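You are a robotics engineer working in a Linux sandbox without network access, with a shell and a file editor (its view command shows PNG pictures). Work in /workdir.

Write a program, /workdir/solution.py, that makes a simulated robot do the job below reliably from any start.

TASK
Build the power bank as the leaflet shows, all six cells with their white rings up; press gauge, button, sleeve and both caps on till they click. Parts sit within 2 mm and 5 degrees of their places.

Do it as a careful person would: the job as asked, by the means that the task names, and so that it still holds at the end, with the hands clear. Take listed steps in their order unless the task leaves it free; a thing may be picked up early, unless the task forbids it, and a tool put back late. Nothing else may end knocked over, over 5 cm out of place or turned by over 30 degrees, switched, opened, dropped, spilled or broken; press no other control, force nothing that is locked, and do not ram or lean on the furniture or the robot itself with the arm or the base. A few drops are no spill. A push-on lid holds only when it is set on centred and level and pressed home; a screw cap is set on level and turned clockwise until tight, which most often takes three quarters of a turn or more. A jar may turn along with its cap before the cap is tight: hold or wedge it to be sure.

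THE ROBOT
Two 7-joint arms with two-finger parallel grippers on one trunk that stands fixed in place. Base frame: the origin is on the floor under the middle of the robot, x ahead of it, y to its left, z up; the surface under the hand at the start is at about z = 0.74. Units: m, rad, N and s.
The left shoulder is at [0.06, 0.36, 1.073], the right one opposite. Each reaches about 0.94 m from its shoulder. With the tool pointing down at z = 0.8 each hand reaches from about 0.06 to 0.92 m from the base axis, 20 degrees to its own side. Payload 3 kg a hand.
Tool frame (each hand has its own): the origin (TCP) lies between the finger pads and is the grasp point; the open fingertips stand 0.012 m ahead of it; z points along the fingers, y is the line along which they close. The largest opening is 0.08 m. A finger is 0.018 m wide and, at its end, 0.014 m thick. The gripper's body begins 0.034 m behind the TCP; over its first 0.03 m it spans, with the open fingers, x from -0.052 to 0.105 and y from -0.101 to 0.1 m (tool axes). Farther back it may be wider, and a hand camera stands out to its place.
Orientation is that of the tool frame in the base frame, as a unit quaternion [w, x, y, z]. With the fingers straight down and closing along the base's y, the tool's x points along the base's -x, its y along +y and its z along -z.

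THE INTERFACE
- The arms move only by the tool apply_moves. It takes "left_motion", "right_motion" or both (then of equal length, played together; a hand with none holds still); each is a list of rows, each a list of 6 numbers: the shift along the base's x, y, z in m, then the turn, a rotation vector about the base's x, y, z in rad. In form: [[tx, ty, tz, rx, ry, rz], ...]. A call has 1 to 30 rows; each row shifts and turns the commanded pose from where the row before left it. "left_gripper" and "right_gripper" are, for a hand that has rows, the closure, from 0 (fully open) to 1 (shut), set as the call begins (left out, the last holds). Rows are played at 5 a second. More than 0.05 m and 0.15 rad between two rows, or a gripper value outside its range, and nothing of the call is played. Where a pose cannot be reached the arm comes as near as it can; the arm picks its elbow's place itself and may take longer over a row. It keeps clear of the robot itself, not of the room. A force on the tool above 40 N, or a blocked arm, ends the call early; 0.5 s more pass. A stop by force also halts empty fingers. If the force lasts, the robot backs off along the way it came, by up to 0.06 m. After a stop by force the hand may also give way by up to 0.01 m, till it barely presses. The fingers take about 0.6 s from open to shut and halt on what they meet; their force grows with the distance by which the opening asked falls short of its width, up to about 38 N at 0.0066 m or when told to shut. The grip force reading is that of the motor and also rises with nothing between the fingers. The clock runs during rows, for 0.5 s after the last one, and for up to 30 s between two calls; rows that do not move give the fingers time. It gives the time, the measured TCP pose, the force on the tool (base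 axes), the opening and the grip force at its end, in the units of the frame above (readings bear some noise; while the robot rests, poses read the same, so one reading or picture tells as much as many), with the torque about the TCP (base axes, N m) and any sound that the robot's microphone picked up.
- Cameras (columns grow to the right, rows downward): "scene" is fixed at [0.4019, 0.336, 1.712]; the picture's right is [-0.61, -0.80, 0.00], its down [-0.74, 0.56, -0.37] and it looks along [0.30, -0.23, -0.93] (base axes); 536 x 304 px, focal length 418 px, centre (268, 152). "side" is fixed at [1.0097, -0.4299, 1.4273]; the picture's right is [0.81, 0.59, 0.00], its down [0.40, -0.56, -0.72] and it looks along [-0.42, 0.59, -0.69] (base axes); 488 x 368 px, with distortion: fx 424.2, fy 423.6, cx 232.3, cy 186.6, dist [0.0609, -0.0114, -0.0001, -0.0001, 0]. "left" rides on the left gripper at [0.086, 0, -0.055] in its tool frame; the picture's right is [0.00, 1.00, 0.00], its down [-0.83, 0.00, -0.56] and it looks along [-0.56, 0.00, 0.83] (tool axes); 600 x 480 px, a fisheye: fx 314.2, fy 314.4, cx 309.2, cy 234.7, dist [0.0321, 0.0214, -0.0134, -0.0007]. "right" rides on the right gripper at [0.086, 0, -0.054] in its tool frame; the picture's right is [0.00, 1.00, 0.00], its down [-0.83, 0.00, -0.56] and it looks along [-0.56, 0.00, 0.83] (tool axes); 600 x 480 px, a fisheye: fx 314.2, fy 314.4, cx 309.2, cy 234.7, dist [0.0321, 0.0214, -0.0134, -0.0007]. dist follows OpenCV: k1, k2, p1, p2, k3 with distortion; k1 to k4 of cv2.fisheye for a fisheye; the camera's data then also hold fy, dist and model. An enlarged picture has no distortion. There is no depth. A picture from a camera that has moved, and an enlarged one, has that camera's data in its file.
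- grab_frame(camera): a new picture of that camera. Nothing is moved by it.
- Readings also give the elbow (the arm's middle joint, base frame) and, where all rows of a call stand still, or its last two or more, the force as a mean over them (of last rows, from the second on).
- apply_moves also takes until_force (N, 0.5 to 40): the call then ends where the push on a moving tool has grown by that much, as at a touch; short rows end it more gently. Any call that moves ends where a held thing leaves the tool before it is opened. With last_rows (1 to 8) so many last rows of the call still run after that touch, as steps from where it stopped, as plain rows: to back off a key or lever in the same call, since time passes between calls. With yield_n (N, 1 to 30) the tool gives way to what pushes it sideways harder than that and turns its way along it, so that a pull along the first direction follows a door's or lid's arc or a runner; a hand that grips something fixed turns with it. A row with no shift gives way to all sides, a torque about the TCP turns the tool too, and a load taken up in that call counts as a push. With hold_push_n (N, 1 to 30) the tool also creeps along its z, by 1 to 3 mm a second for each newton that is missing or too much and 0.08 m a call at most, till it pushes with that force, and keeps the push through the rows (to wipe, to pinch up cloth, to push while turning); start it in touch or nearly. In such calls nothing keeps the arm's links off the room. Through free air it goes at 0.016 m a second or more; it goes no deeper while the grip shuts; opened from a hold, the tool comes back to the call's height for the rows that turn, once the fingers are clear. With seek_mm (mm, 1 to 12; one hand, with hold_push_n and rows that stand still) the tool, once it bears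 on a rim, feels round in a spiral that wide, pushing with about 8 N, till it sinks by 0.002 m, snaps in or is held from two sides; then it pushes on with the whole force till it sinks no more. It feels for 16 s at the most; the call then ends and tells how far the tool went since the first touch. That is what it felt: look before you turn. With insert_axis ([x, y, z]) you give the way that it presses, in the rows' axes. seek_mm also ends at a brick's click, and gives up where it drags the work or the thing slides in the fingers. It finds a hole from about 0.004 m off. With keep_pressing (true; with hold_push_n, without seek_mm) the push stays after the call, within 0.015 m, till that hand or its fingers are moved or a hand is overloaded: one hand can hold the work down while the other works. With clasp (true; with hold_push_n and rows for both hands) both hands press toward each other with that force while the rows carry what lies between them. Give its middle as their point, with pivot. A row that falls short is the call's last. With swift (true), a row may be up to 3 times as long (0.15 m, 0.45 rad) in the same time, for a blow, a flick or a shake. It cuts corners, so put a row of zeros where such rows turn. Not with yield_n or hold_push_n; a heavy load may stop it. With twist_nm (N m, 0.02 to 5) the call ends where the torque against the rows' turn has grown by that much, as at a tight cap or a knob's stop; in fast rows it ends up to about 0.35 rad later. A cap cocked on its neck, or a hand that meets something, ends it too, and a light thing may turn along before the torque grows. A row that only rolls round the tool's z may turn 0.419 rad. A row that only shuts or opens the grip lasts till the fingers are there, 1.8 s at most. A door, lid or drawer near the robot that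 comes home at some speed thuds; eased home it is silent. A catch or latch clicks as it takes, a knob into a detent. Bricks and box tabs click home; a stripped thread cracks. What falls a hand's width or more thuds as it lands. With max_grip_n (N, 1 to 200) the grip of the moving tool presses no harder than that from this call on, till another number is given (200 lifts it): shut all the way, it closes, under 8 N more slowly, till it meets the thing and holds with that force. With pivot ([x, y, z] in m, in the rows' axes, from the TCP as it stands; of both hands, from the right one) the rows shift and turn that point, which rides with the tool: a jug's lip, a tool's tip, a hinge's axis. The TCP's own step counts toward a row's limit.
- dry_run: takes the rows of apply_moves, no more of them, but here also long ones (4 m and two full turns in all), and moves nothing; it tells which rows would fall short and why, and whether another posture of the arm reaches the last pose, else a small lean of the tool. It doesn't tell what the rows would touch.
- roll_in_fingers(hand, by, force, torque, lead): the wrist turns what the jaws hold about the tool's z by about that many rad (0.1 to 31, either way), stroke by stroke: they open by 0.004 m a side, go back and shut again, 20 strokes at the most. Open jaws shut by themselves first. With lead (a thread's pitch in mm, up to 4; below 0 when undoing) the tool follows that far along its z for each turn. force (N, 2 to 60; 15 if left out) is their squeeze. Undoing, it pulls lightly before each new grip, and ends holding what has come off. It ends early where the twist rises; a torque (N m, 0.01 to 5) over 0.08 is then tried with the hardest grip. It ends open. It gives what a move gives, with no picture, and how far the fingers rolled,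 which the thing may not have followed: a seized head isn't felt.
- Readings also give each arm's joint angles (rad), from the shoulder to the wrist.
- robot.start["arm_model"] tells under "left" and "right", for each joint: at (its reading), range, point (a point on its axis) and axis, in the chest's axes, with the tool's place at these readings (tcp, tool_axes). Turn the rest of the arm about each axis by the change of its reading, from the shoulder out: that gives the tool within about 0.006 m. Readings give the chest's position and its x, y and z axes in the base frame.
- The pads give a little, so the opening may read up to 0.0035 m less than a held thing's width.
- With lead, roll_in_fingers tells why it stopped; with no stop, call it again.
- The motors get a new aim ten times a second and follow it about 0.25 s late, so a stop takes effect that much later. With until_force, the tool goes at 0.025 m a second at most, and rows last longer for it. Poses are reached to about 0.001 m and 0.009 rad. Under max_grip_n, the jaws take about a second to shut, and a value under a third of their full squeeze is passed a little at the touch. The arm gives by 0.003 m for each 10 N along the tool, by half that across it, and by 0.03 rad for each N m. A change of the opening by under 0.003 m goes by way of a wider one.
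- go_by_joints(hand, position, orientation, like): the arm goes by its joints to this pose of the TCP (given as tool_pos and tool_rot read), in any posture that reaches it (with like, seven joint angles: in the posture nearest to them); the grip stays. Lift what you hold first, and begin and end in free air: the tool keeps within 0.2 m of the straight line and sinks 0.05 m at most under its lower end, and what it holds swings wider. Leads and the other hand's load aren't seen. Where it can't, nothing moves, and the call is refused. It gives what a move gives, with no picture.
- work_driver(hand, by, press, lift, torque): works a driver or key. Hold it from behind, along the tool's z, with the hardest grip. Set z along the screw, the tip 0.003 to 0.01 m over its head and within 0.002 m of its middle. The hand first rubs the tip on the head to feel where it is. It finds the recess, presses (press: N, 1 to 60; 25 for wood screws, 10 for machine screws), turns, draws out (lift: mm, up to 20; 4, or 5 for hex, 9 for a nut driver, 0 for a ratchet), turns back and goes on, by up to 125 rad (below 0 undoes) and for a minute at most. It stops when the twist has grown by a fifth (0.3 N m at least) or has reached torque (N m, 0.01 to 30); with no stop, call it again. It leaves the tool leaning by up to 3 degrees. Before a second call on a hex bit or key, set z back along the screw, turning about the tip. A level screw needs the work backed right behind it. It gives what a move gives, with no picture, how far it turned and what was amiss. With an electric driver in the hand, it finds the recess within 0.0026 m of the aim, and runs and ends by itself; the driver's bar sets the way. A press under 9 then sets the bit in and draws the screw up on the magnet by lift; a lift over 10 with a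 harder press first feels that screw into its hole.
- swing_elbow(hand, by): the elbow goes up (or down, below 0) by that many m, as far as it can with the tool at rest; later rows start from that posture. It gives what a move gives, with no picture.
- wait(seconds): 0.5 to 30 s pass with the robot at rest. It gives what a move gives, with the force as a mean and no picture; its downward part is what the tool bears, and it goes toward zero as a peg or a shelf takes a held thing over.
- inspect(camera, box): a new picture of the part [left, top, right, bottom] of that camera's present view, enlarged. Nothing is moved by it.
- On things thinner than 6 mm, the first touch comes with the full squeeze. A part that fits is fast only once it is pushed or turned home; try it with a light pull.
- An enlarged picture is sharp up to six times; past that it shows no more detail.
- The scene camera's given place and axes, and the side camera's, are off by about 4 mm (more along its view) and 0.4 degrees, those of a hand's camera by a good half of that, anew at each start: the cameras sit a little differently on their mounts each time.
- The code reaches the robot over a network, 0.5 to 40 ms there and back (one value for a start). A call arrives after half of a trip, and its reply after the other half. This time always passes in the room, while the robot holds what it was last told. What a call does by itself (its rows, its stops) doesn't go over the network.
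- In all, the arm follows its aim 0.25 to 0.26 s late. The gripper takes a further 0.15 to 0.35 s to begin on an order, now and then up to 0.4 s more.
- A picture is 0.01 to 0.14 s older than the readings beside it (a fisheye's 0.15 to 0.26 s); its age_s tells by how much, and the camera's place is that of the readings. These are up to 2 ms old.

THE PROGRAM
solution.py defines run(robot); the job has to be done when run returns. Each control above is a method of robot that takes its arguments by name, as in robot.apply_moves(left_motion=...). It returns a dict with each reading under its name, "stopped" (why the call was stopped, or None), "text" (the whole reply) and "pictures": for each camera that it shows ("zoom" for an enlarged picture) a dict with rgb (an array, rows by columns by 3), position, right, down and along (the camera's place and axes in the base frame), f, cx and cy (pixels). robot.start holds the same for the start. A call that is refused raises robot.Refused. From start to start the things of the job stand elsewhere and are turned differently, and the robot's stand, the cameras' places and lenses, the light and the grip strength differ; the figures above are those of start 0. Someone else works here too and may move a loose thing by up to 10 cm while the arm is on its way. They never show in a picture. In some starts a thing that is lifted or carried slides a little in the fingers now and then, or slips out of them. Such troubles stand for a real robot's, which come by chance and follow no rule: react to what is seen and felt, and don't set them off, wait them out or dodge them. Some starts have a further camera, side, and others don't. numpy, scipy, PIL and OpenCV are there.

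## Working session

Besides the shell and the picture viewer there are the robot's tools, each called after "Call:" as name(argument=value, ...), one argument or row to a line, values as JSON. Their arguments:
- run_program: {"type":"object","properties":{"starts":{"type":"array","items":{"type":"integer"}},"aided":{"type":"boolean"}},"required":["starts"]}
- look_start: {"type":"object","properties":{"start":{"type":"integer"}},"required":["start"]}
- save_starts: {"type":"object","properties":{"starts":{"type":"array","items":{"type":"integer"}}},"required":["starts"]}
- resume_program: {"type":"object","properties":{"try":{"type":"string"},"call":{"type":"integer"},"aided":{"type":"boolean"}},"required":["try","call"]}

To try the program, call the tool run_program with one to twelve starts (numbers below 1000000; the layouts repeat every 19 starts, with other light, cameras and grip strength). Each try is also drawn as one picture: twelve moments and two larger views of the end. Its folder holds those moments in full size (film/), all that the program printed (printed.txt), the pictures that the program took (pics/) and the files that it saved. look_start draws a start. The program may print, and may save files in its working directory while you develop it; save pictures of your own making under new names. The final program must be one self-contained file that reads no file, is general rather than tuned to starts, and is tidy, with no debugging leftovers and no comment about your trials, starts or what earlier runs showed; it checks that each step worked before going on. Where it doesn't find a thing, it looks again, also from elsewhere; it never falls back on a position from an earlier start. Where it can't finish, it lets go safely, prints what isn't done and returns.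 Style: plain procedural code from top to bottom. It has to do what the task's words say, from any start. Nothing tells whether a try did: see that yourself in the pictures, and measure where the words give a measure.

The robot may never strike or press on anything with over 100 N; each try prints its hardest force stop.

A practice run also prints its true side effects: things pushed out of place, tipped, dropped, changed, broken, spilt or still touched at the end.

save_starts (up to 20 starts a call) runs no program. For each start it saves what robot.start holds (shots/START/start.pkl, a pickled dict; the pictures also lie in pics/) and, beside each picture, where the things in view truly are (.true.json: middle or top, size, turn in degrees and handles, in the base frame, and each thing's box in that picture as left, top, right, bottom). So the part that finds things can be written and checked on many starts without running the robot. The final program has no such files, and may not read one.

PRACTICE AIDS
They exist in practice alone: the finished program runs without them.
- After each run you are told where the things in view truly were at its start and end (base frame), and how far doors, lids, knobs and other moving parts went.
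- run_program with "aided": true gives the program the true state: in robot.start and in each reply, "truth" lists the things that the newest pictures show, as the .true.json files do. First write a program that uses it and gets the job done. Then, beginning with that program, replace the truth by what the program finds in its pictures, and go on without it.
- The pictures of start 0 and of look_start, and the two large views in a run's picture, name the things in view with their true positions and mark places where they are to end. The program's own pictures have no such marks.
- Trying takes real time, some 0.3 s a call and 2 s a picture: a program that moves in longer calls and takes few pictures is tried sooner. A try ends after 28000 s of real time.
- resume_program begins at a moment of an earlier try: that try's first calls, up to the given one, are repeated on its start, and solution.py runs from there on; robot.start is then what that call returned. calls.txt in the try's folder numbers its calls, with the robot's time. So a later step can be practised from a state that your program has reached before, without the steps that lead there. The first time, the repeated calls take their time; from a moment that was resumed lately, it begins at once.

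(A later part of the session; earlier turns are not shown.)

```bash
cd /workdir; cat src/p5_find.py
```

```text
# ---------------------------------------------------------------- the heights of what stands on the table

GROUND_LOW, GROUND_SIZE, GROUND_PITCH = np.array([0.36, -0.45]), (500, 860), 1.5 * MM


def ground_cells(points):
    return np.clip(((points[..., :2] - GROUND_LOW) / GROUND_PITCH).astype(int), 0, np.array(GROUND_SIZE) - 1)


def ground(things):
    """A map of the greatest height of these things over each place of the table."""
    heights = np.full(GROUND_SIZE, TABLE_Z, np.float32)
    for thing in things:
        points, reach = cloud(thing), 7 if "tray" in thing["name"] else 18
        cells = ground_cells(points)
        low, high = cells.min(0), cells.max(0) + 1
        patch = np.zeros(high - low + 4 * reach, np.float32)
        np.maximum.at(patch, tuple((cells - low + 2 * reach).T), points[:, 2].astype(np.float32))
        patch = cv2.morphologyEx(patch, cv2.MORPH_CLOSE, np.ones((2 * reach + 1, 2 * reach + 1)))
        window = heights[low[0]:high[0], low[1]:high[1]]
        np.maximum(window, patch[2 * reach:-2 * reach, 2 * reach:-2 * reach], out=window)
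    return heights


def widened(heights, margin):
    size = 2 * round(margin / GROUND_PITCH) + 1
    return cv2.dilate(heights, cv2.getStructuringElement(cv2.MORPH_ELLIPSE, (size, size)))


def heights_at(heights, points):
    cells = ground_cells(points)
    return heights.take(cells[..., 0] * GROUND_SIZE[1] + cells[..., 1])


# ---------------------------------------------------------------- finding the things on the table

FIELD_LOW, FIELD_SIZE, FIELD_PITCH = np.array([0.48, -0.32]), (264, 512), 2 * MM
LEVELS = TABLE_Z + MM * np.arange(1, 90, 4)
EDGE_WAYS = np.arange(6) * np.pi / 6
FLOORS = [0, 5, 13]
SURE = 0.6
ALIKE = [{"cell tray", "board tray"}, {"grey", "foot", "top cap"}]
TWINS = {"top cap": [(0, 0, 180)], "blue": [(0, 0, 180)], "gauge": [(90, 0, 0), (180, 0, 0), (270, 0, 0)]}

# For each kind of thing: how many there are, how often it looks the same in a turn about its z,
# the heights (mm) over the table at which it is sought, and the turns (degrees about x, about y) in which it may rest.
KINDS = {
    "cell tray": (1, 1, [0], [(0, 0)]),
    "board tray": (1, 1, [0], [(0, 0)]),
    "leaflet": (1, 1, [0], [(59, 0)]),
    "sleeve": (1, 2, [0, 5], [(0, 0), (90, 0), (0, 90)]),
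    "cell": (6, 0, [0, 5], [(0, 0), (22, 0), (45, 0), (68, 0), (90, 0), (180, 0)]),
    "red": (1, 2, FLOORS, [(0, 0)]),
    "blue": (1, 1, FLOORS, [(0, 0)]),
    "yellow": (1, 2, FLOORS, [(0, 0)]),
    "green": (1, 2, FLOORS, [(0, 0)]),
    "button": (1, 0, [0, 5], [(0, 0), (90, 0)]),
    "grey": (1, 2, [0, 5], [(0, 0)]),
    "foot": (1, 2, [0, 5], [(0, 0)]),
    "top cap": (1, 1, [0, 5], [(0, 0)]),
    "gauge": (1, 2, [0, 5], [(0, 0), (90, 0), (180, 0), (0, 90)]),
    "dust cap": (1, 2, [0, 5], [(0, 0), (90, 0), (62, 0), (115, 0), (0, 65), (0, 115)]),
}
SQUARELY = {"cell tray": 0, "board tray": 0, "leaflet": -np.pi / 2}


def white_balance(views):
    """The colour cast of a camera, from the bright and least green of what it sees on the table."""
    spots = grid(np.arange(0.58, 0.86, 0.005), np.arange(-0.25, 0.6, 0.005), [TABLE_Z])
    logs = np.log(np.vstack([sample(view, pixels_of(view, spots))[framed(view, pixels_of(view, spots))] for view in views]))
    logs = logs[logs.mean(1) > np.median(logs.mean(1)) - 0.3]
    pale = logs @ [1, -2, 1]
    logs = logs[pale > np.quantile(pale, 0.8)]
    return np.median(logs - logs.mean(1, keepdims=True), 0)


def flatten(view):
    """The view's colours and edges as seen from above, on the plane of the table, and the corner of that map."""
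    camera = camera_of(view)
    rays = np.c_[(grid([0, 1], [0, 1]) * view["rgb"].shape[1::-1] - view["centre"]) / view["f"], np.ones(4)] @ camera[:3, :3].T
    ends = camera[:2, 3] + rays[:, :2] * (camera[2, 3] - TABLE_Z) / np.maximum(-rays[:, 2:], 0.2)
    low = np.maximum(ends.min(0), FIELD_LOW - 0.05)
    size = (np.minimum(ends.max(0), FIELD_LOW + np.array(FIELD_SIZE) * FIELD_PITCH + 0.1) - low) // FIELD_PITCH
    xs, ys = [start + (np.arange(3 * count) - 1) * FIELD_PITCH / 3 for start, count in zip(low, size)]
    pixels = pixels_of(view, grid(xs, ys, [TABLE_Z])).reshape(len(xs), len(ys), 2)
    colours = sample(view, pixels)
    mixed = np.log(colours) @ EDGE_MIX
    dx, dy = cv2.Sobel(mixed, -1, 0, 1) / 4, cv2.Sobel(mixed, -1, 1, 0) / 4
    cosine, sine = np.sum(dy * dy - dx * dx, -1), -2 * np.sum(dx * dy, -1)
    power = np.hypot(cosine, sine) + 1e-9
    gain = 255 * np.clip(np.sqrt(np.sqrt(power)) / 0.5 - 0.4, 0, 1) / power
    edges = [gain * np.maximum(cosine * float(np.cos(2 * way)) + sine * float(np.sin(2 * way)), 0) for way in EDGE_WAYS]
    shown = framed(view, pixels)
    maps = [*LOOKS.take(colour_codes(view, colours), 1), *[cv2.dilate(edge.astype(np.uint8), np.ones((3, 3))) for edge in edges]]
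    return np.dstack([cv2.resize(each * shown, None, fx=1 / 3, fy=1 / 3, interpolation=cv2.INTER_AREA) for each in maps]), low


def paint(mask, things, place):
    """Clears the mask where the things show; of a tray, only its edges. Place gives the cells of points."""
    for thing in things:
        if "tray" in thing["name"]:
            for cell in place(out_of(thing["pose"], thing["shape"]["outline"]))[:, ::-1].round().astype(int).tolist():
                cv2.circle(mask, cell, 2, 0, -1)
        else:
            hull = cv2.convexHull(place(cloud(thing))[:, ::-1].round().astype(np.int32))
            cv2.polylines(cv2.fillConvexPoly(mask, hull, 0), [hull], True, 0, 3)
    return mask


def build_field(views, explained=(), levels=LEVELS):
    """For each level over the table, each colour and each way of an edge: a map of how much all views show it.

    What the explained things account for is left out.
    """
    flats = []
    for view in views:
        if "flat" not in view:
            view["flat"] = flatten(view)
        (flat, low), eye = view["flat"], camera_of(view)[:3, 3]
        mask = paint(np.ones(flat.shape[:2], np.uint8), explained, lambda points: (
            eye[:2] - low + (points - eye)[:, :2] * (eye[2] - TABLE_Z) / np.maximum(eye[2] - points[:, 2:], 0.02)) / FIELD_PITCH)
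        flats.append((flat * mask[..., None], low, eye))
    field = np.zeros((len(LEVELS) + 1, len(COLOURS) + len(EDGE_WAYS), *FIELD_SIZE), np.uint8)
    for maps, level in zip(field, levels):
        total = np.zeros((*FIELD_SIZE, len(maps)), np.uint16)
        for flat, low, eye in flats:
            scale = (eye[2] - level) / (eye[2] - TABLE_Z)
            corner = (eye[:2] + (low - eye[:2]) * scale - FIELD_LOW) / FIELD_PITCH
            first = np.clip(corner, 0, FIELD_SIZE).astype(int)
            last = np.clip(corner + np.array(flat.shape[:2]) * scale, first, FIELD_SIZE).astype(int)
            if (last > first).all():
                warp = np.c_[scale * np.eye(2), (corner - first)[::-1]]
                total[first[0]:last[0], first[1]:last[1]] += cv2.warpAffine(flat, warp, tuple((last - first)[::-1].tolist()))
        maps[:] = np.moveaxis(total * (15 / np.maximum(total[..., :1], 500).astype(np.float32)) + 0.5, 2, 0)
    return field


def some(points, count):
    return points[RANDOM.permutation(len(points))[:count]]


def pattern(thing):
    """What a resting thing shows from above.

    These are its edge points across and along, each with its way, then its faces with their colours, and a ring round it.
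    """
    shape, frame, eye = thing["shape"], thing["pose"], np.array([0.001, 0.001, 50.0])
    marks = edge_marks_from(thing, eye)
    marks = marks[first_met(thing, eye, out_of(frame, marks[:, 0] + 2.5 * shape["pitch"] * marks[:, 2])) == 0]
    ways = marks[:, 1] @ frame[:3, :3].T
    edges = np.c_[out_of(frame, marks[:, 0]), np.arctan2(ways[:, 1], ways[:, 0])][norm(ways[:, :2]) > 0.45]
    across = np.abs(np.sin(edges[:, 3])) < 0.7
    faces = np.c_[out_of(frame, shape["skin"]), shape["colours"]][shape["normals"] @ frame[2, :3] > -0.3]
    covers = first_met(thing, eye, faces[:, :3] + MM * UP)
    shown = (covers == 0) | (covers == faces[:, 3]) | (norm(shape["half"]) < shape["height"] / 4)
    faces = faces[shown & (faces[:, 3] != COLOURS.index("metal"))]
    ring = faces[:, :3] + (4 * MM + shape["radius"] / 10) * unit(RANDOM.normal(size=(len(faces), 3)) * [1, 1, 0])
    ring = ring[first_met(thing, eye, ring, 1.1) == 0]
    return [some(points[points[:, 2] < LEVELS[-1] - 5 * MM], 33) for points in (edges[across], edges[~across], faces, ring)]


def field_sum(field, points, channels, weight):
    """For each place of the field, the weighted mean of the channels at these points round it, in 12000ths."""
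    count = FIELD_SIZE[0] * FIELD_SIZE[1]
    x, y = np.round(points[:, :2] / FIELD_PITCH).astype(int).T
    starts = ((np.abs(points[:, 2:3] - LEVELS).argmin(1) * field.shape[1] + channels) * FIELD_SIZE[0] + x) * FIELD_SIZE[1] + y
    scores = np.zeros(count, np.int16)
    for group in np.array_split(starts, len(starts) // 17 + 1):
        total = np.zeros(count, np.uint8)
        for start in group:
            total += field.ravel()[start:start + count]
        scores += total * np.int16(round(800 * weight / max(len(points), 1)))
    return scores.reshape(FIELD_SIZE)


def pattern_scores(field, name, across, along, faces, ring):
    """The score of a pattern at each place of the field."""
    sides = []
    for edges in (across, along):
        ways = np.round(edges[:, 3] / EDGE_WAYS[1]).astype(int)
        sides.append(field_sum(field, edges, len(COLOURS) + ways % 6, 1.0)
                     + field_sum(field, edges[::3], len(COLOURS) + (ways[::3] + 3) % 6, -0.5))
    scores = np.minimum(*sides) // 4 * 3 + np.maximum(*sides) // 4
    own, table = int(np.median(faces[:, 3])), COLOURS.index("table")
    if name in SQUARELY:
        return scores + field_sum(field, faces, table, -0.5) + field_sum(field, ring, table, 0.5)
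    if own > table:
        return scores + field_sum(field, faces, faces[:, 3].astype(int), 1.0) + field_sum(field, ring, own, -0.5)
    scores += field_sum(field, faces, faces[:, 3].astype(int), 0.4)
    return scores if COLOURS[own] == "white" else scores + field_sum(field, ring, own, -0.15)


def resting(name, rotation, floor):
    """A thing with this rotation on a floor of that height, its middle over the origin."""
    thing = new_thing(name, pose(rotation=rotation))
    thing["pose"][:3, 3] = np.r_[-middle(thing)[:2], floor - cloud(thing)[:, 2].min()]
    return thing


def guesses(field, name, rest, floors):
    """Poses in which the field shows a thing of this kind that rests that way, the likeliest first."""
    count, symmetry = KINDS[name][:2]
    thing = resting(name, turn(np.radians([*rest, 0])), TABLE_Z)
    patterns, found = pattern(thing), []
    span = 2 * np.pi / (max(symmetry, 1) if rest[0] % 180 == rest[1] == 0 else 1)
    steps = 1 if symmetry == 0 and rest[0] % 180 == 0 else int(span * norm(cloud(thing)[:, :2]).max() / (3.5 * MM)) + 1
    yaws = SQUARELY[name] + np.radians(np.arange(-12, 13)) if name in SQUARELY else np.arange(steps) * span / steps
    for sector in np.array_split(yaws, 1 if name in SQUARELY else min(len(yaws), round(span / 1.6))):
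        frames = [pose([0, 0, floor * MM], yawed(yaw)) for yaw in sector for floor in floors]
        scores = []
        for frame in frames:
            across, along, faces, ring = [np.c_[out_of(frame, points[:, :3]), points[:, 3:]] for points in patterns]
            twist = [0, 0, 0, np.arctan2(frame[1, 0], frame[0, 0])]
            scores.append(pattern_scores(field, name, across + twist, along + twist, faces, ring))
        best = np.max(scores, 0)
        for _ in range(count + 5):
            cell = np.unravel_index(best.argmax(), FIELD_SIZE)
            frame = frames[np.argmax([each[cell] for each in scores])] @ thing["pose"]
            found.append((best[cell] / 12000, shifted(frame, [*(FIELD_LOW + np.array(cell) * FIELD_PITCH), 0])))
            cv2.circle(best, (int(cell[1]), int(cell[0])), int(thing["shape"]["half"].min() / FIELD_PITCH) + 2, 0, -1)
    found.sort(key=lambda each: -each[0])
    return found


def clashes(thing, things):
    """Whether one of the things, of much the same colour, already takes this one's place."""
    for each in things:
        if each["name"] == thing["name"] or any({each["name"], thing["name"]} <= group for group in ALIKE):
            for inner, outer in ((thing, each), (each, thing)):
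                box = outer["shape"]["corners"][-1] - outer["shape"]["middle"]
                if (np.abs(into(outer["pose"], middle(inner)) - outer["shape"]["middle"]) < box + 7 * MM).all():
                    return True
    return False


def views_of(thing, views):
    return [view for view in views if framed(view, pixels_of(view, cloud(thing)[::9])).mean() > 0.05]


def turned_over(thing, angles):
    """The thing's pose after a turn (degrees) about its own middle."""
    centre = pose(thing["shape"]["middle"])
    return thing["pose"] @ centre @ pose(rotation=turn(np.radians(angles))) @ inverse(centre)


def choose_pose(thing, frames, views, radii, things):
    """Of the thing's pose and these others, takes the one whose edges the views confirm best."""
    twins = [dict(thing, pose=frame) for frame in [thing["pose"], *frames]]
    scores = np.array([refine([twin], views, radii, without(things, thing), tries=20) for twin in twins])
    evidence = (scores - 0.6 * scores.max()) * [twin["marks"] * (1 + 0.03 * twin["pose"][2, 2]) for twin in twins]
    thing["pose"] = twins[np.argmax(evidence)]["pose"]


def find_ring(cell, views, things):
    """Turns a cell's pose so that its top is the end where a ring stands out round the middle."""
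    angles = np.arange(16) * np.pi / 8
    circles = np.vstack([np.c_[np.cos(angles), np.sin(angles), 0 * angles] * radius * MM for radius in (5.4, 1.8)])
    contrasts = cell.setdefault("contrasts", [[], []])
    for end, way in enumerate((-1, 1)):
        points, outward = out_of(cell["pose"], circles + end * cell["shape"]["height"] * UP), way * cell["pose"][:3, 2]
        for view in views:
            if unit(camera_of(view)[:3, 3] - points[0]) @ outward > 0.35 \
                    and in_sight(view, points + MM * outward, without(things, cell)).all():
                light = np.log(sample(view, pixels_of(view, points))[:, 1])
                contrasts[end].append(np.median(light[:16]) - np.median(light[16:]))
    bottom, top = [np.ptp([0, *each]) if each else 0.2 for each in contrasts]
    if bottom > top and (bottom > 0.2 or len(contrasts[1]) > 1):
        cell["pose"] = turned_over(cell, (180, 0, 0))
        contrasts.reverse()


def tell_sides(thing, views, radii, things):
    """Settles which way round a thing lies that looks much the same both ways."""
    if thing["name"] == "cell":
        find_ring(thing, views, things)
    elif thing["name"] in TWINS:
        choose_pose(thing, [turned_over(thing, angles) for angles in TWINS[thing["name"]]], views, radii, things)


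def laid_flat(thing, things):
    """The thing as it would lie on the table or a tray, or None if it is far from that."""
    frame, centre = thing["pose"], middle(thing)
    axis = np.argmax(np.abs(frame[2, :3]))
    normal = frame[:3, axis] * np.sign(frame[2, axis])
    if KINDS[thing["name"]][1] == 0 and axis != 2:
        normal = unit(UP - frame[:3, 2] * frame[2, 2])
    rotation = turn(swing(normal, UP))
    flat = dict(thing, pose=pose(centre - rotation @ centre, rotation) @ frame)
    floors = heights_at(ground([each for each in things if "tray" in each["name"]]), cloud(flat) * 0.75 + centre / 4)
    drop = cloud(flat)[:, 2].min() - np.quantile(floors, 0.8)
    if normal[2] < 0.9 or abs(drop) > 8 * MM:
        return None
    return dict(flat, pose=shifted(flat["pose"], -drop * UP))


def locate(thing, views, radii, things, slack=LOOSE):
    """Fits a thing to the views: as lying flat, unless they speak clearly against that."""
    score = refine([thing], views, radii, things, slack)
    flat = laid_flat(thing, things)
    flat_score = refine([flat], views, radii, without(things, thing), LEVEL) if flat else 0.0
    thing["flat"] = flat_score > 0.88 * score
    if thing["flat"]:
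        thing["pose"], score = flat["pose"], flat_score
    return score


def best_apart(tried, things, count):
    """The best of the tried things that clash neither with each other nor with the things."""
    chosen = []
    for thing in sorted(tried, key=lambda each: -each["score"]):
        if len(chosen) < count and not clashes(thing, things + chosen):
            chosen.append(thing)
    return chosen


def find_kind(field, views, name, count, things):
    tried, sure = [], []
    STATE.setdefault("tried", {})[name] = tried
    slack = LEVEL if name in SQUARELY else LOOSE
    for rest in KINDS[name][3]:
        found = [(likeness, new_thing(name, frame)) for likeness, frame in guesses(field, name, rest, KINDS[name][2])]
        for likeness, thing in [each for each in found if not clashes(each[1], things + sure)][:count + 3]:
            if clashes(thing, sure):
                continue
            seen = views_of(thing, views)
            edges = refine([thing], seen, (7, 5, 3.5, 3), things + sure, slack, every=2 - (name in SQUARELY))
            doubts = sum(kind == name and norm(place - middle(thing)) < 0.01 for kind, place in STATE["mistakes"])
            thing["score"] = edges * likeness * 0.6 ** doubts
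            thing["detail"] = (likeness, edges)
            tried.append(thing)
            sure = best_apart([each for each in tried if each["score"] > SURE], things, count)
            if len(sure) == count:
                return sure
    return best_apart(tried, things, count)


def find_things(views, field, known):
    """All the things that the views show, beside those that are known."""
    things = list(known)
    for name, (count, *_) in KINDS.items():
        count -= sum(thing["name"] == name for thing in known)
        if count <= 0:
            continue
        if name in ("top cap", "gauge", "dust cap"):
            field = build_field(views, things, LEVELS[:9])
        for thing in find_kind(field, views, name, count, things):
            if name not in SQUARELY:
                locate(thing, views_of(thing, views), (5, 3, 2.5), things)
                tell_sides(thing, views_of(thing, views), (4, 3), things)
            if name in SQUARELY or thing["score"] > (0.25 if name in ("button", "cell") else 0.1):
                things.append(thing)
    return things


def find_stack(views, field):
    """Finds what has been built, near its last place or else wherever its top part shows."""
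    stack, tried = STATE["stack"], []
    top = [thing for thing in stack if thing["name"] not in ("cell", "gauge", "button", "dust cap")][-1]
    height = (top["pose"][2, 3] - stack[0]["pose"][2, 3]) / MM
    for frame in [top["pose"]] + [each[1] for each in guesses(field, top["name"], (0, 0), [height, height + 5])[:4]]:
        for twist in (0, np.pi):
            change = frame @ pose(rotation=yawed(twist)) @ inverse(top["pose"])
            group = [dict(thing, pose=change @ thing["pose"]) for thing in stack]
            tried.append((refine(group, views_of(group[0], views), (7, 5, 3.5, 3), slack=LEVEL, every=2), group))
        if tried[0][0] > 0.4:
            break
    scores = [score + 0.05 * (number == 0) for number, (score, _) in enumerate(tried)]
    for thing, found in zip(stack, tried[np.argmax(scores)][1]):
        thing["pose"] = found["pose"]


def photograph_table(hand, columns):
    """Pictures of the table in front of this arm from three sides, from other places at each survey."""
    views, offset = [], 0.025 * np.sin(STATE["surveys"] * np.array([2.0, 1.3, 0.0]))
    for (x, y), yaw, order in (((0.76, 0.1), -1.4, 1), ((0.6, 0.0), 0.0, -1), ((0.75, -0.1), 1.25, 1)):
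        for column in columns[::order]:
            rotation = yawed(yaw) @ DOWN
            frame = pose([x, column + y, 1.055] + offset - rotation @ STATE["mount"][hand][:3, 3], rotation)
            while not arm_shape(hand, frame)[2] and frame[0, 3] > 0.5:
                frame = shifted(frame, [-0.01, 0, 0])
            move(hand, [[frame]])
            views += [shoot(hand, grid(row + np.array([-0.125, 0, 0.125]), column + np.array([-0.13, 0, 0.13]), [TABLE_Z]))
                      for row in (0.635, 0.865)]
    move(hand, [[HOME[hand]]])
    if hand not in STATE["white"]:
        STATE["white"][hand] = white_balance(views)
    return views


def survey():
    views = photograph_table("right", [-0.16]) + photograph_table("left", [0.08, 0.32, 0.56])
    field = build_field(views)
    if STATE["stack"]:
        find_stack(views, field)
    STATE.update(things=find_things(views, field, STATE["stack"]), unsure=False, surveys=STATE["surveys"] + 1)
```

```bash
cd /workdir; cat dev/hooks.py dev/trace.py dev/g1.py dev/lib.py dev/lg.sh dev/mv.sh; sed -n 1,200p dev/x2.py; ls; ls dev
```

```text
import pickle, time
np.set_printoptions(suppress=True, precision=2, linewidth=200)
NAMES={'case foot':'foot','green contact board':'green','grey cell spacer':'grey','red cell spacer':'red','round cell':'cell','yellow contact board':'yellow','blue power board':'blue','charge gauge':'gauge','orange button':'button','case sleeve':'sleeve','top cap':'top cap'}
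def true_things(truth):
    out=[]
    for t in truth:
        name=NAMES.get(t['name'],'dust cap' if 'dust' in t['name'] else None)
        if name is None: continue
        th=new_thing(name,pose((0,0,0),yawed(np.radians(t['yaw'])))); th['pose'][:3,3]=np.array(t['centre'])-th['shape']['middle']; th['tilt']=t['tilt']; out.append(th)
    return out
def draw(view,things,others=(),gamma=0.6):
    im=np.ascontiguousarray((255*(view['rgb'][:,:,::-1]/255.)**gamma).astype(np.uint8))
    for th in things:
        m=edge_marks(th,view,others)
        if len(m):
          for p in edge_lines(th['pose'],m,view)[1]: cv2.circle(im,(int(p[0]*16),int(p[1]*16)),10,(0,255,0) if th['name'] not in('green',) else (255,0,255),-1,cv2.LINE_AA,4)
    return im
def desc(P):
    return '(%.2f %.2f %.2f) yaw %.2f tilt %.2f'%(*(P[:3,3]*1e3),np.degrees(yaw_of(P)),np.degrees(tilt_of(P)))


import sys, os, traceback
TR = dict(n=0, truth=[], views=[], depth=0, quiet=0, pics=0, t=0.0, t0=time.time(), lim=99)
def log(*a):
    with open('log.txt', 'a') as f: print('%4d %6.1f' % (TR['n'], TR['t']), '  ' * TR['depth'] + ' '.join(str(x) for x in a), file=f)
def caller():
    f = sys._getframe(2); names = []
    while f and len(names) < 4:
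        n = f.f_code.co_name
        if n not in ('f', 'w', 'send', 'play', '<listcomp>', 'run', 'run0', 'build', '<module>', 'do_step') and f.f_globals is globals(): names.append(n)
        f = f.f_back
    return '<'.join(names)
class Spy:
    def __init__(s, r): s.r = r; s.start = r.start; s.Refused = r.Refused
    def __getattr__(s, n):
        def f(**k):
            try: r = getattr(s.r, n)(**k)
            except s.Refused as e:
                log('REFUSED', n, str(e)[:200]); raise
            TR['n'] += 1; TR['t'] = r.get('time', TR['t'])
            if r.get('truth'): TR['truth'] = r['truth']
            if n != 'inspect':
                h = k.get('hand') or ('left' if 'left_motion' in k else 'right'); w, x, y, z = r[h + '_tool_rot']
                T = pose(r[h + '_tool_pos'], Rotation.from_quat([x, y, z, w]).as_matrix()) @ pose(rotation=DOWN)
                extra = [l for l in r['text'].split('\n') if not l.startswith(('left_', 'right_', 'time', 'chest', 'truth', 'left joints', 'right joints')) and l.strip()]
                with open('moves.txt', 'a') as o:
                    print('%4d %6.1f' % (TR['n'], TR['t']), h[0], caller(), len(k.get(h + '_motion', [])), desc(T), 'F', np.array(r[h + '_contact_force']), 'gap %.1f/%.0f' % (r[h + '_finger_gap'] * 1e3, r[h + '_finger_force']), ' | '.join(extra)[:160], file=o)
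                for l in extra:
                    if 'heard' in l: log('##', l)
            return r
        return f
def near_truth(th):
    c = [w for w in true_things(TR['truth']) if w['name'] == th['name']]
    if not c: return ''
    w = min(c, key=lambda w: norm(middle(w) - middle(th)))
    return 'err %s yaw %.1f T%d' % (np.round((middle(th) - middle(w)) * 1e3, 1), np.degrees(wrapped(2 * (yaw_of(th['pose']) - yaw_of(w['pose']))) / 2), w['tilt'])
def dump_views(tag, things):
    for v in TR['views']:
        TR['pics'] += 1; name = 'v/%04d_%s' % (v['call'], tag.replace(' ', ''))
        cv2.imwrite(name + '.jpg', draw(v, v.get('drawn', things), ()) if 'img' not in v else v['img'], [cv2.IMWRITE_JPEG_QUALITY, 85])
        if KEEP: pickle.dump(dict(view={k: x for k, x in v.items() if k in ('rgb', 'f', 'centre', 'hand', 'gap', 'tool')}, mount=STATE['mount'], given=STATE['given_mount'], white=STATE['white'], poses=[(t['name'], t['pose']) for t in STATE['things']], before=v['before'], truth=v['truth']), open(name + '.pkl', 'wb'))
    TR['views'] = []
KEEP = True
def wrap(name, after=None, quiet=False):
    g = globals()[name]
    def w(*a, **k):
        TR['quiet'] += quiet; TR['depth'] += 1; c0 = time.process_time(); r = None
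        try:
            r = g(*a, **k); return r
        except Trouble as e:
            log('TROUBLE in', name, e); raise
        finally:
            TR['quiet'] -= quiet; TR['depth'] -= 1
            try:
                if after: after(r, time.process_time() - c0, *a, **k)
            except Exception: log(traceback.format_exc())
    globals()[name] = w
def a_shoot(r, dt, *a):
    if r is None: return
    r['call'] = TR['n']
    if not TR['quiet'] or TR.get('survey'):
        r['before'] = [(t['name'], t['pose']) for t in STATE['things']]; r['truth'] = TR['truth']; (TR['survey'] if TR['quiet'] else TR['views']).append(r)
def a_refine(r, dt, group, views, radii, others=(), slack=LOOSE, *a, **k):
    if TR['quiet'] or r is None: return
    nm = [n for n in ('LOOSE', 'NEAR', 'LEVEL', 'STEADY', 'ASKEW', 'IN_GRIP', 'SLID') if n in globals() and globals()[n] is slack]
    log('refine', '+'.join(t['name'] for t in group)[:30], [v.get('call') for v in views], nm[0] if nm else '', 's=%.2f n=%.0f' % (r, group[0].get('marks', 0)), desc(group[0]['pose']))
    if group[0]['name'] != 'fingers':
        for v in views:
            v.setdefault('last', {}).update({t['name'] + (str(np.round(t['pose'][:2, 3] * 50)) if t['name'] == 'cell' else ''): dict(t) for t in group})
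def a_plan(r, dt, step):
    if r: log('PLAN', step['name'], ':', r['thing']['name'], r['hand'], 'seat' if 'seat' in r else 'stage', 'cost %.1f' % r['cost'], 'from', desc(r['thing']['pose']), 'to', desc(r['goal']), 'w %.0f' % (r['grip']['width'] * 1e3), 'm', r['margin'], 'tool', desc(grip_frame(r) @ pose(rotation=DOWN)), '%.1fs' % dt)
def flush(tag, things):
    for v in TR['views']: v['drawn'] = things
    dump_views(tag, things)
def a_thing(tag):
    def f(r, dt, *a):
        plan = [x for x in a if isinstance(x, dict) and 'thing' in x][0]; th = plan['thing']
        log(tag.upper(), th['name'], desc(th['pose']), near_truth(th), 'flat' if th.get('flat') else '', '' if r is None or tag == 'aim' else r, '%.1fs' % dt)
        for v in TR['views']: v['drawn'] = list(v.get('last', {}).values())
        dump_views(tag + '_' + th['name'], [])
    return f
def a_grip(r, dt, *a, **k):
    h = STATE['held']
    if h: log('grip', desc(h['grip'] @ pose(rotation=DOWN)))
def a_survey(r, dt):
    log('SURVEY %.0fs' % dt, len(STATE['things']))
    for t in STATE['things']: log('   ', t['name'], desc(t['pose']), '%.2f' % t.get('score', 0))
    pickle.dump(dict(V=[{k: x for k, x in v.items() if k in ('rgb', 'f', 'centre', 'hand', 'gap', 'tool')} for v in TR['survey'][1:]], mount=STATE['mount'], given=STATE['given_mount'], truth=[t for v in TR['survey'][1:] for t in v['truth']], stack=[(t['name'], t['pose']) for t in STATE['stack']]), open('survey%d.pkl' % TR['n'], 'wb')) if KEEP and STATE['surveys'] > 1 else 0
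    TR['survey'] = [0]
TR['survey'] = [0]
wrap('shoot', a_shoot); wrap('refine', a_refine); wrap('next_transfer', a_plan, True); wrap('survey', a_survey, True); wrap('check_grip', a_grip)
wrap('choose_pose', lambda r, dt, th, *a: log('choose', th['name'], desc(th['pose'])) if not TR['quiet'] else 0, True)
for _n in ('examine', 'take', 'aim', 'sits_right', 'insert'): wrap(_n, a_thing(_n))
for _n in ('feel_in', 'press_home', 'square_up', 'let_go', 'set_down', 'clear_hands'):
    wrap(_n, lambda r, dt, *a, _n=_n: log(_n, 'done', r if r is not None else ''))
def light(x):
    if isinstance(x, dict):
        for k in ('pyramid', 'flat', 'last', 'drawn'):
            if 'rgb' in x: x.pop(k, 0)
    return x
do_step0 = do_step
def do_step(step):
    if step.get('no', 0) >= TR['lim']: raise KeyboardInterrupt
    for t in STATE['things']:
        for v in t.get('views', []): light(v)
    S = {k: v for k, v in STATE.items() if k not in ('robot', 'reply', 'tried')}
    shapes = [(t, t.pop('shape')) for t in {id(t): t for t in STATE['things'] + STATE['stack']}.values()]
    try: pickle.dump((S, step['no']), open('state%d.pkl' % TR['n'], 'wb'))
    finally:
        for t, s in shapes: t['shape'] = s
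    log('==== STEP', step['no'], step['name'], 'real %.0f' % (time.time() - TR['t0']))
    return do_step0(step)
steps0 = leaflet_steps
def leaflet_steps(): return [dict(s, no=i) for i, s in enumerate(steps0())]
def print(*a, **k):
    import builtins
    if 'file' in k: return builtins.print(*a, **k)
    log('>>', *a)
    if 'in place' not in str(a[0]): builtins.print(*a)
run0 = run
RESUME = None
def run(robot):
    os.makedirs('v', exist_ok=True); robot = Spy(robot)
    try:
        if RESUME:
            S, no = pickle.load(open('/workdir/runs/%s/state%d.pkl' % RESUME, 'rb')); STATE.update(S, robot=robot, reply=robot.start); TR['n'] = RESUME[1]
            for t in STATE['things'] + STATE['stack']: t['shape'] = new_thing(t['name'], None)['shape']
            if 'left_tool_pos' not in robot.start: STATE['reply'] = robot.wait(seconds=0.5)
            left = build(leaflet_steps()[no:]); clear_hands(); print('left', len(left))
        else: run0(robot)
    except KeyboardInterrupt: print('limit')
    except Exception:
        log(traceback.format_exc()); raise
    finally: log('END real %.0f' % (time.time() - TR['t0']))
exec(open('/workdir/dev/lib.py').read())
def sim(s, verbose=False):
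    d=pickle.load(open('/tmp/found%d.pkl'%s,'rb'))
    STATE.clear(); STATE.update(things=[new_thing(f[0],f[1]) for f in d['F']],stack=[],held=None,hand='left',mistakes=[],failures=[])
    W=true_things(d['T'])
    for t in STATE['things']:
        if t['name'] in ('gauge','button','cell','dust cap') and 0<tilt_of(t['pose'])<0.35:
            c=[w for w in W if w['name']==t['name'] and norm(middle(w)-middle(t))<.01]
            if not c or c[0]['tilt']<2:
                f=laid_flat(t,STATE['things'])
                if f: t['pose']=f['pose']
    out=[]; t0=time.process_time(); tm=0
    for step in leaflet_steps():
        try:
            for k in range(8):
                t1=time.process_time(); plan=next_transfer(step); tm=max(tm,time.process_time()-t1); th=plan['thing']; STATE['hand']=plan['hand']
                fr=grip_frame(plan); lean=np.degrees(np.arccos(min(1,-fr[2,2]))); lean2=np.degrees(np.arccos(min(1,-(plan["goal"]@plan["grip"]["tool"])[2,2])))
                out.append('%s%s:%s%.1f%s'%('' if 'seat' in plan else '*',th['name'][:3],plan['hand'][0].upper(),plan['cost'],'/%.0f>%.0f'%(lean,lean2) if max(lean,lean2)>3 else '')+('' if 'seat' in plan else '@%d,%d'%tuple(plan['goal'][:2,3]*1e3)))
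                th['pose']=plan['goal']
                if 'seat' in plan or (th['name']==step['name']=='foot' and tilt_of(plan['goal'])<.1):
                    STATE['stack'].append(th); break
            else: out.append('LOOP'); break
        except Trouble as e:
            out.append('!!'+str(e)); 
            if step['name'] not in ('button','dust cap','gauge'): break
    print(s,'%.0fs/%.1f'%(time.process_time()-t0,tm),' '.join(out),flush=True)
for s in map(int,sys.argv[1:]): sim(s)
import os; os.environ["OPENBLAS_NUM_THREADS"]="1"
import glob,pickle,json,sys,time
for _f in sorted(glob.glob('/workdir/src/p*.py')): exec(compile(open(_f).read(),_f,'exec'))
exec(open('/workdir/dev/hooks.py').read())
sys.path.insert(0,'/workdir/dev'); from mont import mont
def load_survey(path):
    d=pickle.load(open(path,'rb'))
    STATE.update(shift={h:np.zeros(3) for h in HANDS},mount={h:d['mount'][h].copy() for h in HANDS},given_mount=d['mount'])
    return d
def load_view(f):
    m=json.load(open(f[:-4]+'.json')); T=pose(m['tp'],np.array(m['tR'])); C=camera_frame(m); h=m['hand']
    if 'mount' not in STATE: STATE.update(shift={h:np.zeros(3) for h in HANDS},mount={},given_mount={})
    if h not in STATE['mount']: STATE['mount'][h]=STATE['given_mount'][h]=inverse(T)@C
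    return dict(rgb=np.ascontiguousarray(cv2.imread(f)[:,:,::-1]),f=m['f'],centre=np.array([m['cx'],m['cy']]),hand=h,gap=m['gap'],tool=C@inverse(STATE['given_mount'][h]))
def load_pkl(f):
    d=pickle.load(open(f,'rb')); STATE.update(mount=d["mount"],given_mount=d["given"],white={h:np.array([.1,.02,-.12]) for h in HANDS})
    return d['view'],[new_thing(n,P) for n,P in d['poses']]
def show(ims,cols,size):
    for i,im in enumerate(ims): cv2.imwrite('/tmp/i%d.png'%i,im)
    os.system('python3 /workdir/dev/mont.py %d %d '%(cols,size)+' '.join('/tmp/i%d.png'%i for i in range(len(ims))))
def survey_of(s):
    f=(glob.glob('/workdir/runs/018_start%d/survey.pkl'%(s+19))+glob.glob('/workdir/runs/016_start%d/survey.pkl'%s))[0]
    d=pickle.load(open(f,'rb')); STATE.update(mount={h:d['mount'][h].copy() for h in HANDS},given_mount=d.get("given",d["mount"]),white={},mistakes=[])
    return [v for v in d['V'] if not v.get('cal')],d['truth']
def load_state(run,n):
    S,no=pickle.load(open('/workdir/runs/%s/state%d.pkl'%(run,n),'rb')); STATE.clear(); STATE.update(S)
    for t in STATE['things']+STATE['stack']: t['shape']=new_thing(t['name'],None)['shape']
    return no
#!/bin/sh
# usage: lg.sh run from to [all]
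awk -v a=$2 -v b=$3 '$1>=a && $1<=b' /workdir/runs/$1/log.txt | grep -v '^ *[0-9]* *[0-9.]*     \(cell tray\|board tray\|leaflet\)' | { [ -n "$4" ] && cat || grep -v "refine\|  grip (\|let_go done\|set_down done"; } | cut -c1-${W:-190}
#!/bin/sh
awk -v a=$2 -v b=$3 '$1>=a && $1<=b' /workdir/runs/$1/moves.txt | sed 's/: the force on the tool changed by.*//; s/ (left hand)//; s/ (right hand)//' | cut -c1-${W:-190}
import glob
def where(tag):
    r = STATE['robot'].r.inspect(camera=STATE['hand'], box=[200, 200, 400, 400]); TR['n'] += 1
    log(tag, ' '.join('%s %s' % (NAMES.get(t['name'], t['name'])[:6], np.round(np.array(t['centre']) * 1e3).astype(int)) for t in r['truth'] if NAMES.get(t['name']) in [m['name'] for m in STATE['stack']]))
def pull(hand, name, tips, width, rise):
    th = member(name); fr = over_part(hand, th['pose'], tips, (90, 270))
    travel(hand, shifted(fr, 0.015 * UP), width + 8 * MM); move(hand, [[shifted(fr, MM * UP)]], 4 * MM, until_force=4); settle(hand, fr, .5 * MM, .35 * MM)
    send(hand, [STILL] * 5, opening=0)
    send(hand, [[0, 0, rise / 6, 0, 0, 0]] * 6 + [STILL] * 3); where('lifted ' + name)
    lower(hand, rise + MM, 2.5); send(hand, [STILL] * 5, opening=width + 8 * MM); move(hand, [[shifted(fr, 0.03 * UP)]])
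def poke(hand, name, x, y, z, forces, opening=0.0):
    fr = over_part(hand, member(name)['pose'] @ pose([x * MM, y * MM, 0]), z, (90, 270))
    travel(hand, shifted(fr, 0.012 * UP), opening); lower(hand, 0.016, 3, 1.5 * MM)
    for f in forces:
        send(hand, [STILL] * 10, hold_push_n=f, keep_pressing=True); log('poke', name, x, y, f, reading(hand, 'contact_force'), '%.1f' % (tool(hand)[2, 3] * 1e3 - fr[2, 3] * 1e3))
    STATE['aim'][hand] = tool(hand); move(hand, [[shifted(fr, 0.02 * UP)]], 0.005); log('poked')
def run(robot):
    os.makedirs('v', exist_ok=True); robot = Spy(robot)
    foot = [t for t in robot.start['truth'] if t['name'] == 'case foot'][0]['centre']
    y = robot.start['left_tool_pos'][1]; s = 3 if abs(y - .3961) < .002 else 8 if abs(y - .2819) < .002 else 9
    f = sorted(glob.glob('/workdir/runs/020_start%d/state*.pkl' % s), key=lambda f: int(f.split('state')[-1][:-4]))[0]
    S, no = pickle.load(open(f, 'rb')); STATE.update(S, robot=robot, reply=robot.start)
    for t in STATE['things'] + STATE['stack']: t['shape'] = new_thing(t['name'], None)['shape']
    for h in HANDS: STATE['aim'][h] = tool(h); move(h, [[HOME[h]]], opening=0.08)
    steps = leaflet_steps(); F = (5, 9, 13, 18, 25, 32)
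    if s != 8:
        build([steps[0], steps[14]]); h = STATE['hand']
        jobs = [lambda: poke(h, 'sleeve', 0, 0, 80, F, 0.04), lambda: poke(h, 'sleeve', 32, 0, 80, F), lambda: pull(h, 'sleeve', 66, 52.3 * MM, 8 * MM)]
        def cap():
            STATE['stack'].append(dict(member('foot'), name='blue')); build([steps[15]])
        jobs += [cap, lambda: pull(STATE['hand'], 'top cap', 4.5, 52.2 * MM, 8 * MM), lambda: poke(STATE['hand'], 'top cap', 0, 0, 8.5, F, 0.03), lambda: poke(STATE['hand'], 'top cap', 0, 25, 8.5, F, 0.02), lambda: pull(STATE['hand'], 'top cap', 4.5, 52.2 * MM, 8 * MM)]
    else:
        plan = next_transfer({'name': 'blue'}); use(plan['hand']); examine(plan); plan = next_transfer({'name': 'blue'}); use(plan['hand']); examine(plan); take(plan); set_down(plan['goal'], plan['put_margin']); examine(plan)
        STATE['stack'].append(plan['thing']); build([steps[12], steps[13], dict(steps[16], guides=['blue'])]); h = STATE['hand']
        jobs = [lambda: poke(h, 'gauge', 0, 0, 10, F), lambda: poke(h, 'button', 0, 0, 10.6, F), lambda: poke(h, 'dust cap', 0, 0, 17.2, F), lambda: pull(h, 'dust cap', 11, 12 * MM, 8 * MM), lambda: pull(h, 'button', 6, 10 * MM, 5 * MM)]
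    for f in jobs:
        try: f()
        except Exception: log(traceback.format_exc())
    log('END real %.0f' % (time.time() - TR['t0']))
__pycache__
build.sh
dev
pics
runs
shots
solution.py
src
start0
c1.py
d2.py
d3.py
d4.py
d5.py
dims.py
e1.py
e10.py
e11.py
e12.py
e13.py
e14.py
e2.py
e3.py
e4.py
e5.py
e6.py
e7.py
e8.py
e9.py
f1.py
f2.py
f3.py
f4.py
f5.py
f6.py
g1.py
g2.py
hooks.py
lay.py
lg.sh
lib.py
m1.py
m2.py
meas.py
mont.py
mounts.pkl
moved.py
mv.sh
o1.py
opt.py
pf.py
s1.py
t1.py
t2.py
t3.py
t4.py
t5.py
t6.py
t7.py
trace.py
v1.py
v2.py
x1.py
x2.py
xlib.py
```

```bash
cd /workdir; grep -h "heard" runs/02[0-2]*/moves.txt | sed 's/.*heard/heard/' | sort | uniq -c | sort -rn | head -30; grep -h "stopped\|fell short\|short" runs/020*/moves.txt | sed 's/.*gap [^ ]* //' | sed 's/[0-9.]\+/N/g' | sort | uniq -c | sort -rn | head -20; grep -rl "dry_run" dev runs/*/calls.txt 2>/dev/null | head; du -sh runs; df -h . | tail -1
```

```text
     15 heard: snap
      3 heard: snap, pop
      2 heard: snap | stopped in row 8 (right hand): the force on the tool changed by as much as was asked; the commanded pose now lies on the row's line, as far along 
      2 heard: snap | stopped in row 8 (left hand): the force on the tool changed by as much as was asked; the commanded pose now lies on the row's line, as far along a
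      2 heard: snap | stopped in row 11 (left hand): the force on the tool changed by as much as was asked; the commanded pose now lies on the row's line, as far along 
      2 heard: pop | stopped in row 11 (left hand): the force on the tool changed by as much as was asked; the commanded pose now lies on the row's line, as far along a
      2 heard: pop
      1 heard: thud | stopped in row 10 (left hand): the held thing left the tool; the commanded pose is now the measured one
      1 heard: snap | stopped in row 9 (right hand): the force on the tool changed by as much as was asked; the commanded pose now lies on the row's line, as far along 
      1 heard: snap | stopped in row 9 (left hand): the force on the tool changed by as much as was asked; the commanded pose now lies on the row's line, as far along a
      1 heard: snap | stopped in row 15 (right hand): the force on the tool changed by as much as was asked; the commanded pose now lies on the row's line, as far along
      1 heard: snap | stopped in row 15 (left hand): the force on the tool changed by as much as was asked; the commanded pose now lies on the row's line, as far along 
      1 heard: snap | stopped in row 13 (right hand): the force on the tool changed by as much as was asked; the commanded pose now lies on the row's line, as far along
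      1 heard: snap | stopped in row 13 (left hand): the force on the tool changed by as much as was asked; the commanded pose now lies on the row's line, as far along 
      1 heard: snap | stopped in row 12 (left hand): the force on the tool changed by as much as was asked; the commanded pose now lies on the row's line, as far along 
      1 heard: pop | stopped in row 13 (right hand): the force on the tool changed by as much as was asked; the commanded pose now lies on the row's line, as far along 
    114 stopped in row N (left hand): the force on the tool changed by as much as was asked; the commanded pose now lies on the row's line, as far along as the tool got
     54 stopped in row N (left hand): the force on the tool changed by as much as was asked; the commanded pose now lies on the row's line, as far along as the tool go
     29 left hand out of reach, approached as far as the arm can: row N (row N: joint N at its end (N is at the shoulder); short by N m and N rad)
     11 stopped in row N (right hand): the force on the tool changed by as much as was asked; the commanded pose now lies on the row's line, as far along as the tool go
      6 stopped in row N (right hand): the force on the tool changed by as much as was asked; the commanded pose now lies on the row's line, as far along as the tool g
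      3 heard: snap | stopped in row N (left hand): the force on the tool changed by as much as was asked; the commanded pose now lies on the row's line, as far along 
      2 stopped in row N (left hand): the held thing left the tool; the commanded pose is now the measured one
      2 right hand out of reach, approached as far as the arm can: row N (row N: joint N, N at its end (N is at the shoulder); short by N m and N rad)
      2 left hand out of reach, approached as far as the arm can: row N (row N: joint N, N at its end (N is at the shoulder); short by N m and N rad)
      2 heard: snap | stopped in row N (right hand): the force on the tool changed by as much as was asked; the commanded pose now lies on the row's line, as far along 
      2 heard: snap | stopped in row N (right hand): the force on the tool changed by as much as was asked; the commanded pose now lies on the row's line, as far along
      2 heard: snap | stopped in row N (left hand): the force on the tool changed by as much as was asked; the commanded pose now lies on the row's line, as far along a
      2 heard: pop | stopped in row N (left hand): the force on the tool changed by as much as was asked; the commanded pose now lies on the row's line, as far along a
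      1 heard: thud | stopped in row N (left hand): the held thing left the tool; the commanded pose is now the measured one
      1 heard: pop | stopped in row N (right hand): the force on the tool changed by as much as was asked; the commanded pose now lies on the row's line, as far along 
dev/e3.py
runs/005_start2/calls.txt
5.6G	runs
/dev/vda        252G  7.1G   75G   9% /
```

```bash
cd /workdir; grep -n "feel_in\|press_home" runs/020_start5/moves.txt | tail -60 | cut -c1-200
```

```text
101: 156  299.7 l feel_in<insert 3 (634.00 145.90 770.30) yaw -0.34 tilt 0.47 F [-0.1  0.5  0. ] gap 43.4/34 
102: 157  302.4 l lower<feel_in<insert 13 (634.20 146.40 764.20) yaw -0.34 tilt 0.47 F [ 0.5 -0.6  0.8] gap 43.4/34 stopped in row 11 (left hand): the force on the tool changed by as much as was asked
114: 176  329.5 l feel_in<insert 3 (634.00 136.70 819.90) yaw -90.49 tilt 0.51 F [-0.8  0.9 -1.3] gap 17.3/34 
115: 177  333.8 l lower<feel_in<insert 19 (633.90 136.70 808.10) yaw -90.49 tilt 0.51 F [-0.5  0.3 -0.2] gap 17.3/34 stopped in row 19 (left hand): the force on the tool changed by as much as was aske
128: 197  363.6 l feel_in<insert 3 (633.50 160.00 821.10) yaw -90.49 tilt 0.57 F [-1.   0.  -0.7] gap 17.0/34 
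129: 198  368.0 l lower<feel_in<insert 20 (634.20 159.70 808.70) yaw -90.49 tilt 0.57 F [-0.4  0.3  0.6] gap 17.0/34 stopped in row 19 (left hand): the force on the tool changed by as much as was aske
142: 218  398.8 l feel_in<insert 3 (610.70 136.40 819.70) yaw 0.11 tilt 0.46 F [ 0.6 -0.1  0.1] gap 17.4/34 
143: 219  403.0 l lower<feel_in<insert 20 (610.90 137.20 808.00) yaw 0.11 tilt 0.46 F [0.2 0.5 1.4] gap 17.4/34 stopped in row 18 (left hand): the force on the tool changed by as much as was asked; th
158: 241  434.3 l feel_in<insert 3 (655.20 136.80 819.70) yaw -0.34 tilt 1.06 F [-0.4 -0.3  0.4] gap 17.3/34 
159: 242  438.8 l lower<feel_in<insert 20 (655.40 136.80 807.70) yaw -0.34 tilt 1.09 F [ 0.2 -0.2 -0.4] gap 17.3/34 stopped in row 20 (left hand): the force on the tool changed by as much as was asked
173: 263  467.3 l feel_in<insert 3 (609.50 160.70 819.20) yaw -45.80 tilt 0.81 F [-0.2 -0.1 -0.1] gap 17.4/34 
174: 264  471.6 l lower<feel_in<insert 19 (609.40 161.30 807.20) yaw -45.80 tilt 0.81 F [0.9 0.  1.9] gap 17.4/34 
188: 285  502.4 l feel_in<insert 3 (656.70 160.70 819.00) yaw -135.95 tilt 0.81 F [-0.5  0.3 -0.6] gap 17.4/34 
189: 286  506.4 l lower<feel_in<insert 20 (656.60 160.30 807.40) yaw -135.95 tilt 0.81 F [ 1.3  0.  -1.1] gap 17.4/34 stopped in row 18 (left hand): the force on the tool changed by as much as was ask
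217: 325  573.6 l feel_in<insert 3 (632.30 147.20 827.60) yaw -89.35 tilt 0.41 F [-0.3 -0.4 -0.5] gap 64.3/33 
218: 326  577.4 l lower<feel_in<insert 17 (632.30 147.20 818.10) yaw -89.35 tilt 0.47 F [-0.9  0.4  0.5] gap 64.3/34 stopped in row 16 (left hand): the force on the tool changed by as much as was aske
245: 364  651.8 r feel_in<insert 3 (632.70 147.30 831.60) yaw 88.87 tilt 0.83 F [-0.3  0.   0.2] gap 62.8/34 
246: 365  655.0 r lower<feel_in<insert 15 (633.10 147.30 825.70) yaw 88.87 tilt 0.83 F [-0.9 -0.2  0.9] gap 62.8/34 stopped in row 14 (right hand): the force on the tool changed by as much as was aske
247: 366  657.4 r lower<feel_in<insert 9 (633.80 148.00 825.20) yaw 88.87 tilt 0.83 F [-2.1 -1.6  9.8] gap 62.8/34 
262: 388  690.7 r feel_in<insert 3 (609.70 148.10 839.70) yaw 0.11 tilt 0.34 F [-0.9 -0.2  0.2] gap 14.6/34 
263: 389  693.8 r lower<feel_in<insert 13 (610.30 147.90 831.40) yaw -0.00 tilt 0.26 F [-0.4 -0.4  2.7] gap 14.6/34 
300: 437  778.1 l feel_in<insert 3 (632.50 148.70 833.60) yaw -0.23 tilt 0.81 F [ 0.2 -0.5  0.4] gap 25.4/34 
301: 438  780.2 l lower<feel_in<insert 10 (632.90 148.00 830.80) yaw -0.23 tilt 0.81 F [-0.2 -0.3  1. ] gap 25.4/34 heard: snap | stopped in row 8 (left hand): the force on the tool changed by as much
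314: 458  811.9 l feel_in<insert 3 (652.20 148.40 839.20) yaw -0.46 tilt 4.14 F [-0.2 -0.2  0. ] gap 8.9/34 
315: 459  814.1 l lower<feel_in<insert 11 (652.80 148.30 836.10) yaw -0.46 tilt 4.28 F [1.1 0.3 1.2] gap 8.9/34 stopped in row 8 (left hand): the force on the tool changed by as much as was asked; the
316: 460  815.2 l feel_in<insert 3 (652.50 149.40 838.50) yaw -0.46 tilt 4.14 F [-0.3  0.2 -0.4] gap 8.9/34 
317: 461  817.0 l lower<feel_in<insert 10 (653.10 149.40 836.50) yaw -0.46 tilt 4.28 F [0.5 0.1 1.1] gap 8.9/34 stopped in row 6 (left hand): the force on the tool changed by as much as was asked; the
318: 462  818.2 l feel_in<insert 3 (653.00 149.30 837.90) yaw -0.46 tilt 4.14 F [0.2 0.2 0.6] gap 8.9/34 
319: 463  820.3 l lower<feel_in<insert 9 (653.90 148.20 836.30) yaw -0.46 tilt 4.28 F [-1.2 -0.2  2.2] gap 8.9/34 stopped in row 8 (left hand): the force on the tool changed by as much as was asked; t
320: 464  821.4 l feel_in<insert 3 (653.60 148.40 838.10) yaw -0.46 tilt 4.17 F [-0.5  0.4 -0.3] gap 8.9/34 
321: 465  823.5 l lower<feel_in<insert 10 (654.40 148.20 835.60) yaw -0.46 tilt 4.14 F [0.8 0.5 0.2] gap 8.9/34 stopped in row 8 (left hand): the force on the tool changed by as much as was asked; the
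322: 466  825.9 l lower<feel_in<insert 9 (654.40 148.20 833.00) yaw -0.46 tilt 4.28 F [0.5 0.7 3.6] gap 8.9/34 heard: snap
338: 491  873.0 r feel_in<insert 3 (633.40 147.10 830.30) yaw -0.23 tilt 0.32 F [ 0.2 -0.1 -1.2] gap 51.8/34 
339: 492  876.1 r lower<feel_in<insert 15 (633.60 147.20 823.00) yaw -0.23 tilt 0.26 F [ 0.2 -0.2 -1.9] gap 51.8/34 heard: snap | stopped in row 13 (right hand): the force on the tool changed by as mu
353: 513  910.0 r feel_in<insert 3 (633.60 146.40 848.10) yaw -0.34 tilt 0.26 F [ 0.3 -1.5 -0.4] gap 51.7/34 
354: 514  913.6 r lower<feel_in<insert 21 (633.30 147.70 838.90) yaw -0.34 tilt 0.26 F [-0.8  0.6  0.8] gap 51.7/34 stopped in row 15 (right hand): the force on the tool changed by as much as was aske
355: 515  916.3 r lower<feel_in<insert 11 (633.90 147.40 837.60) yaw -0.46 tilt 0.23 F [ 0.3 -0.4  1.2] gap 51.7/34 stopped in row 11 (right hand): the force on the tool changed by as much as was aske
356: 516  919.3 r lower<feel_in<insert 12 (634.90 148.20 836.50) yaw -0.34 tilt 0.32 F [-3.3 -2.4 12.7] gap 51.7/34 
372: 540  959.1 r feel_in<insert 3 (611.10 149.10 852.60) yaw 0.92 tilt 0.41 F [ 0.3  0.2 -0.1] gap 11.1/34 
373: 541  961.8 r lower<feel_in<insert 16 (611.50 149.60 848.20) yaw 0.80 tilt 0.41 F [ 0.2  0.2 -0.7] gap 11.1/34 stopped in row 11 (right hand): the force on the tool changed by as much as was asked
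374: 542  964.7 r lower<feel_in<insert 12 (611.80 149.10 844.20) yaw 0.80 tilt 0.58 F [2.3 0.2 5.7] gap 11.1/34 
375: 543  967.2 r lower<feel_in<insert 10 (611.70 149.40 843.30) yaw 0.80 tilt 0.57 F [ 0.  -1.5 15.2] gap 11.1/34 heard: snap, pop
```

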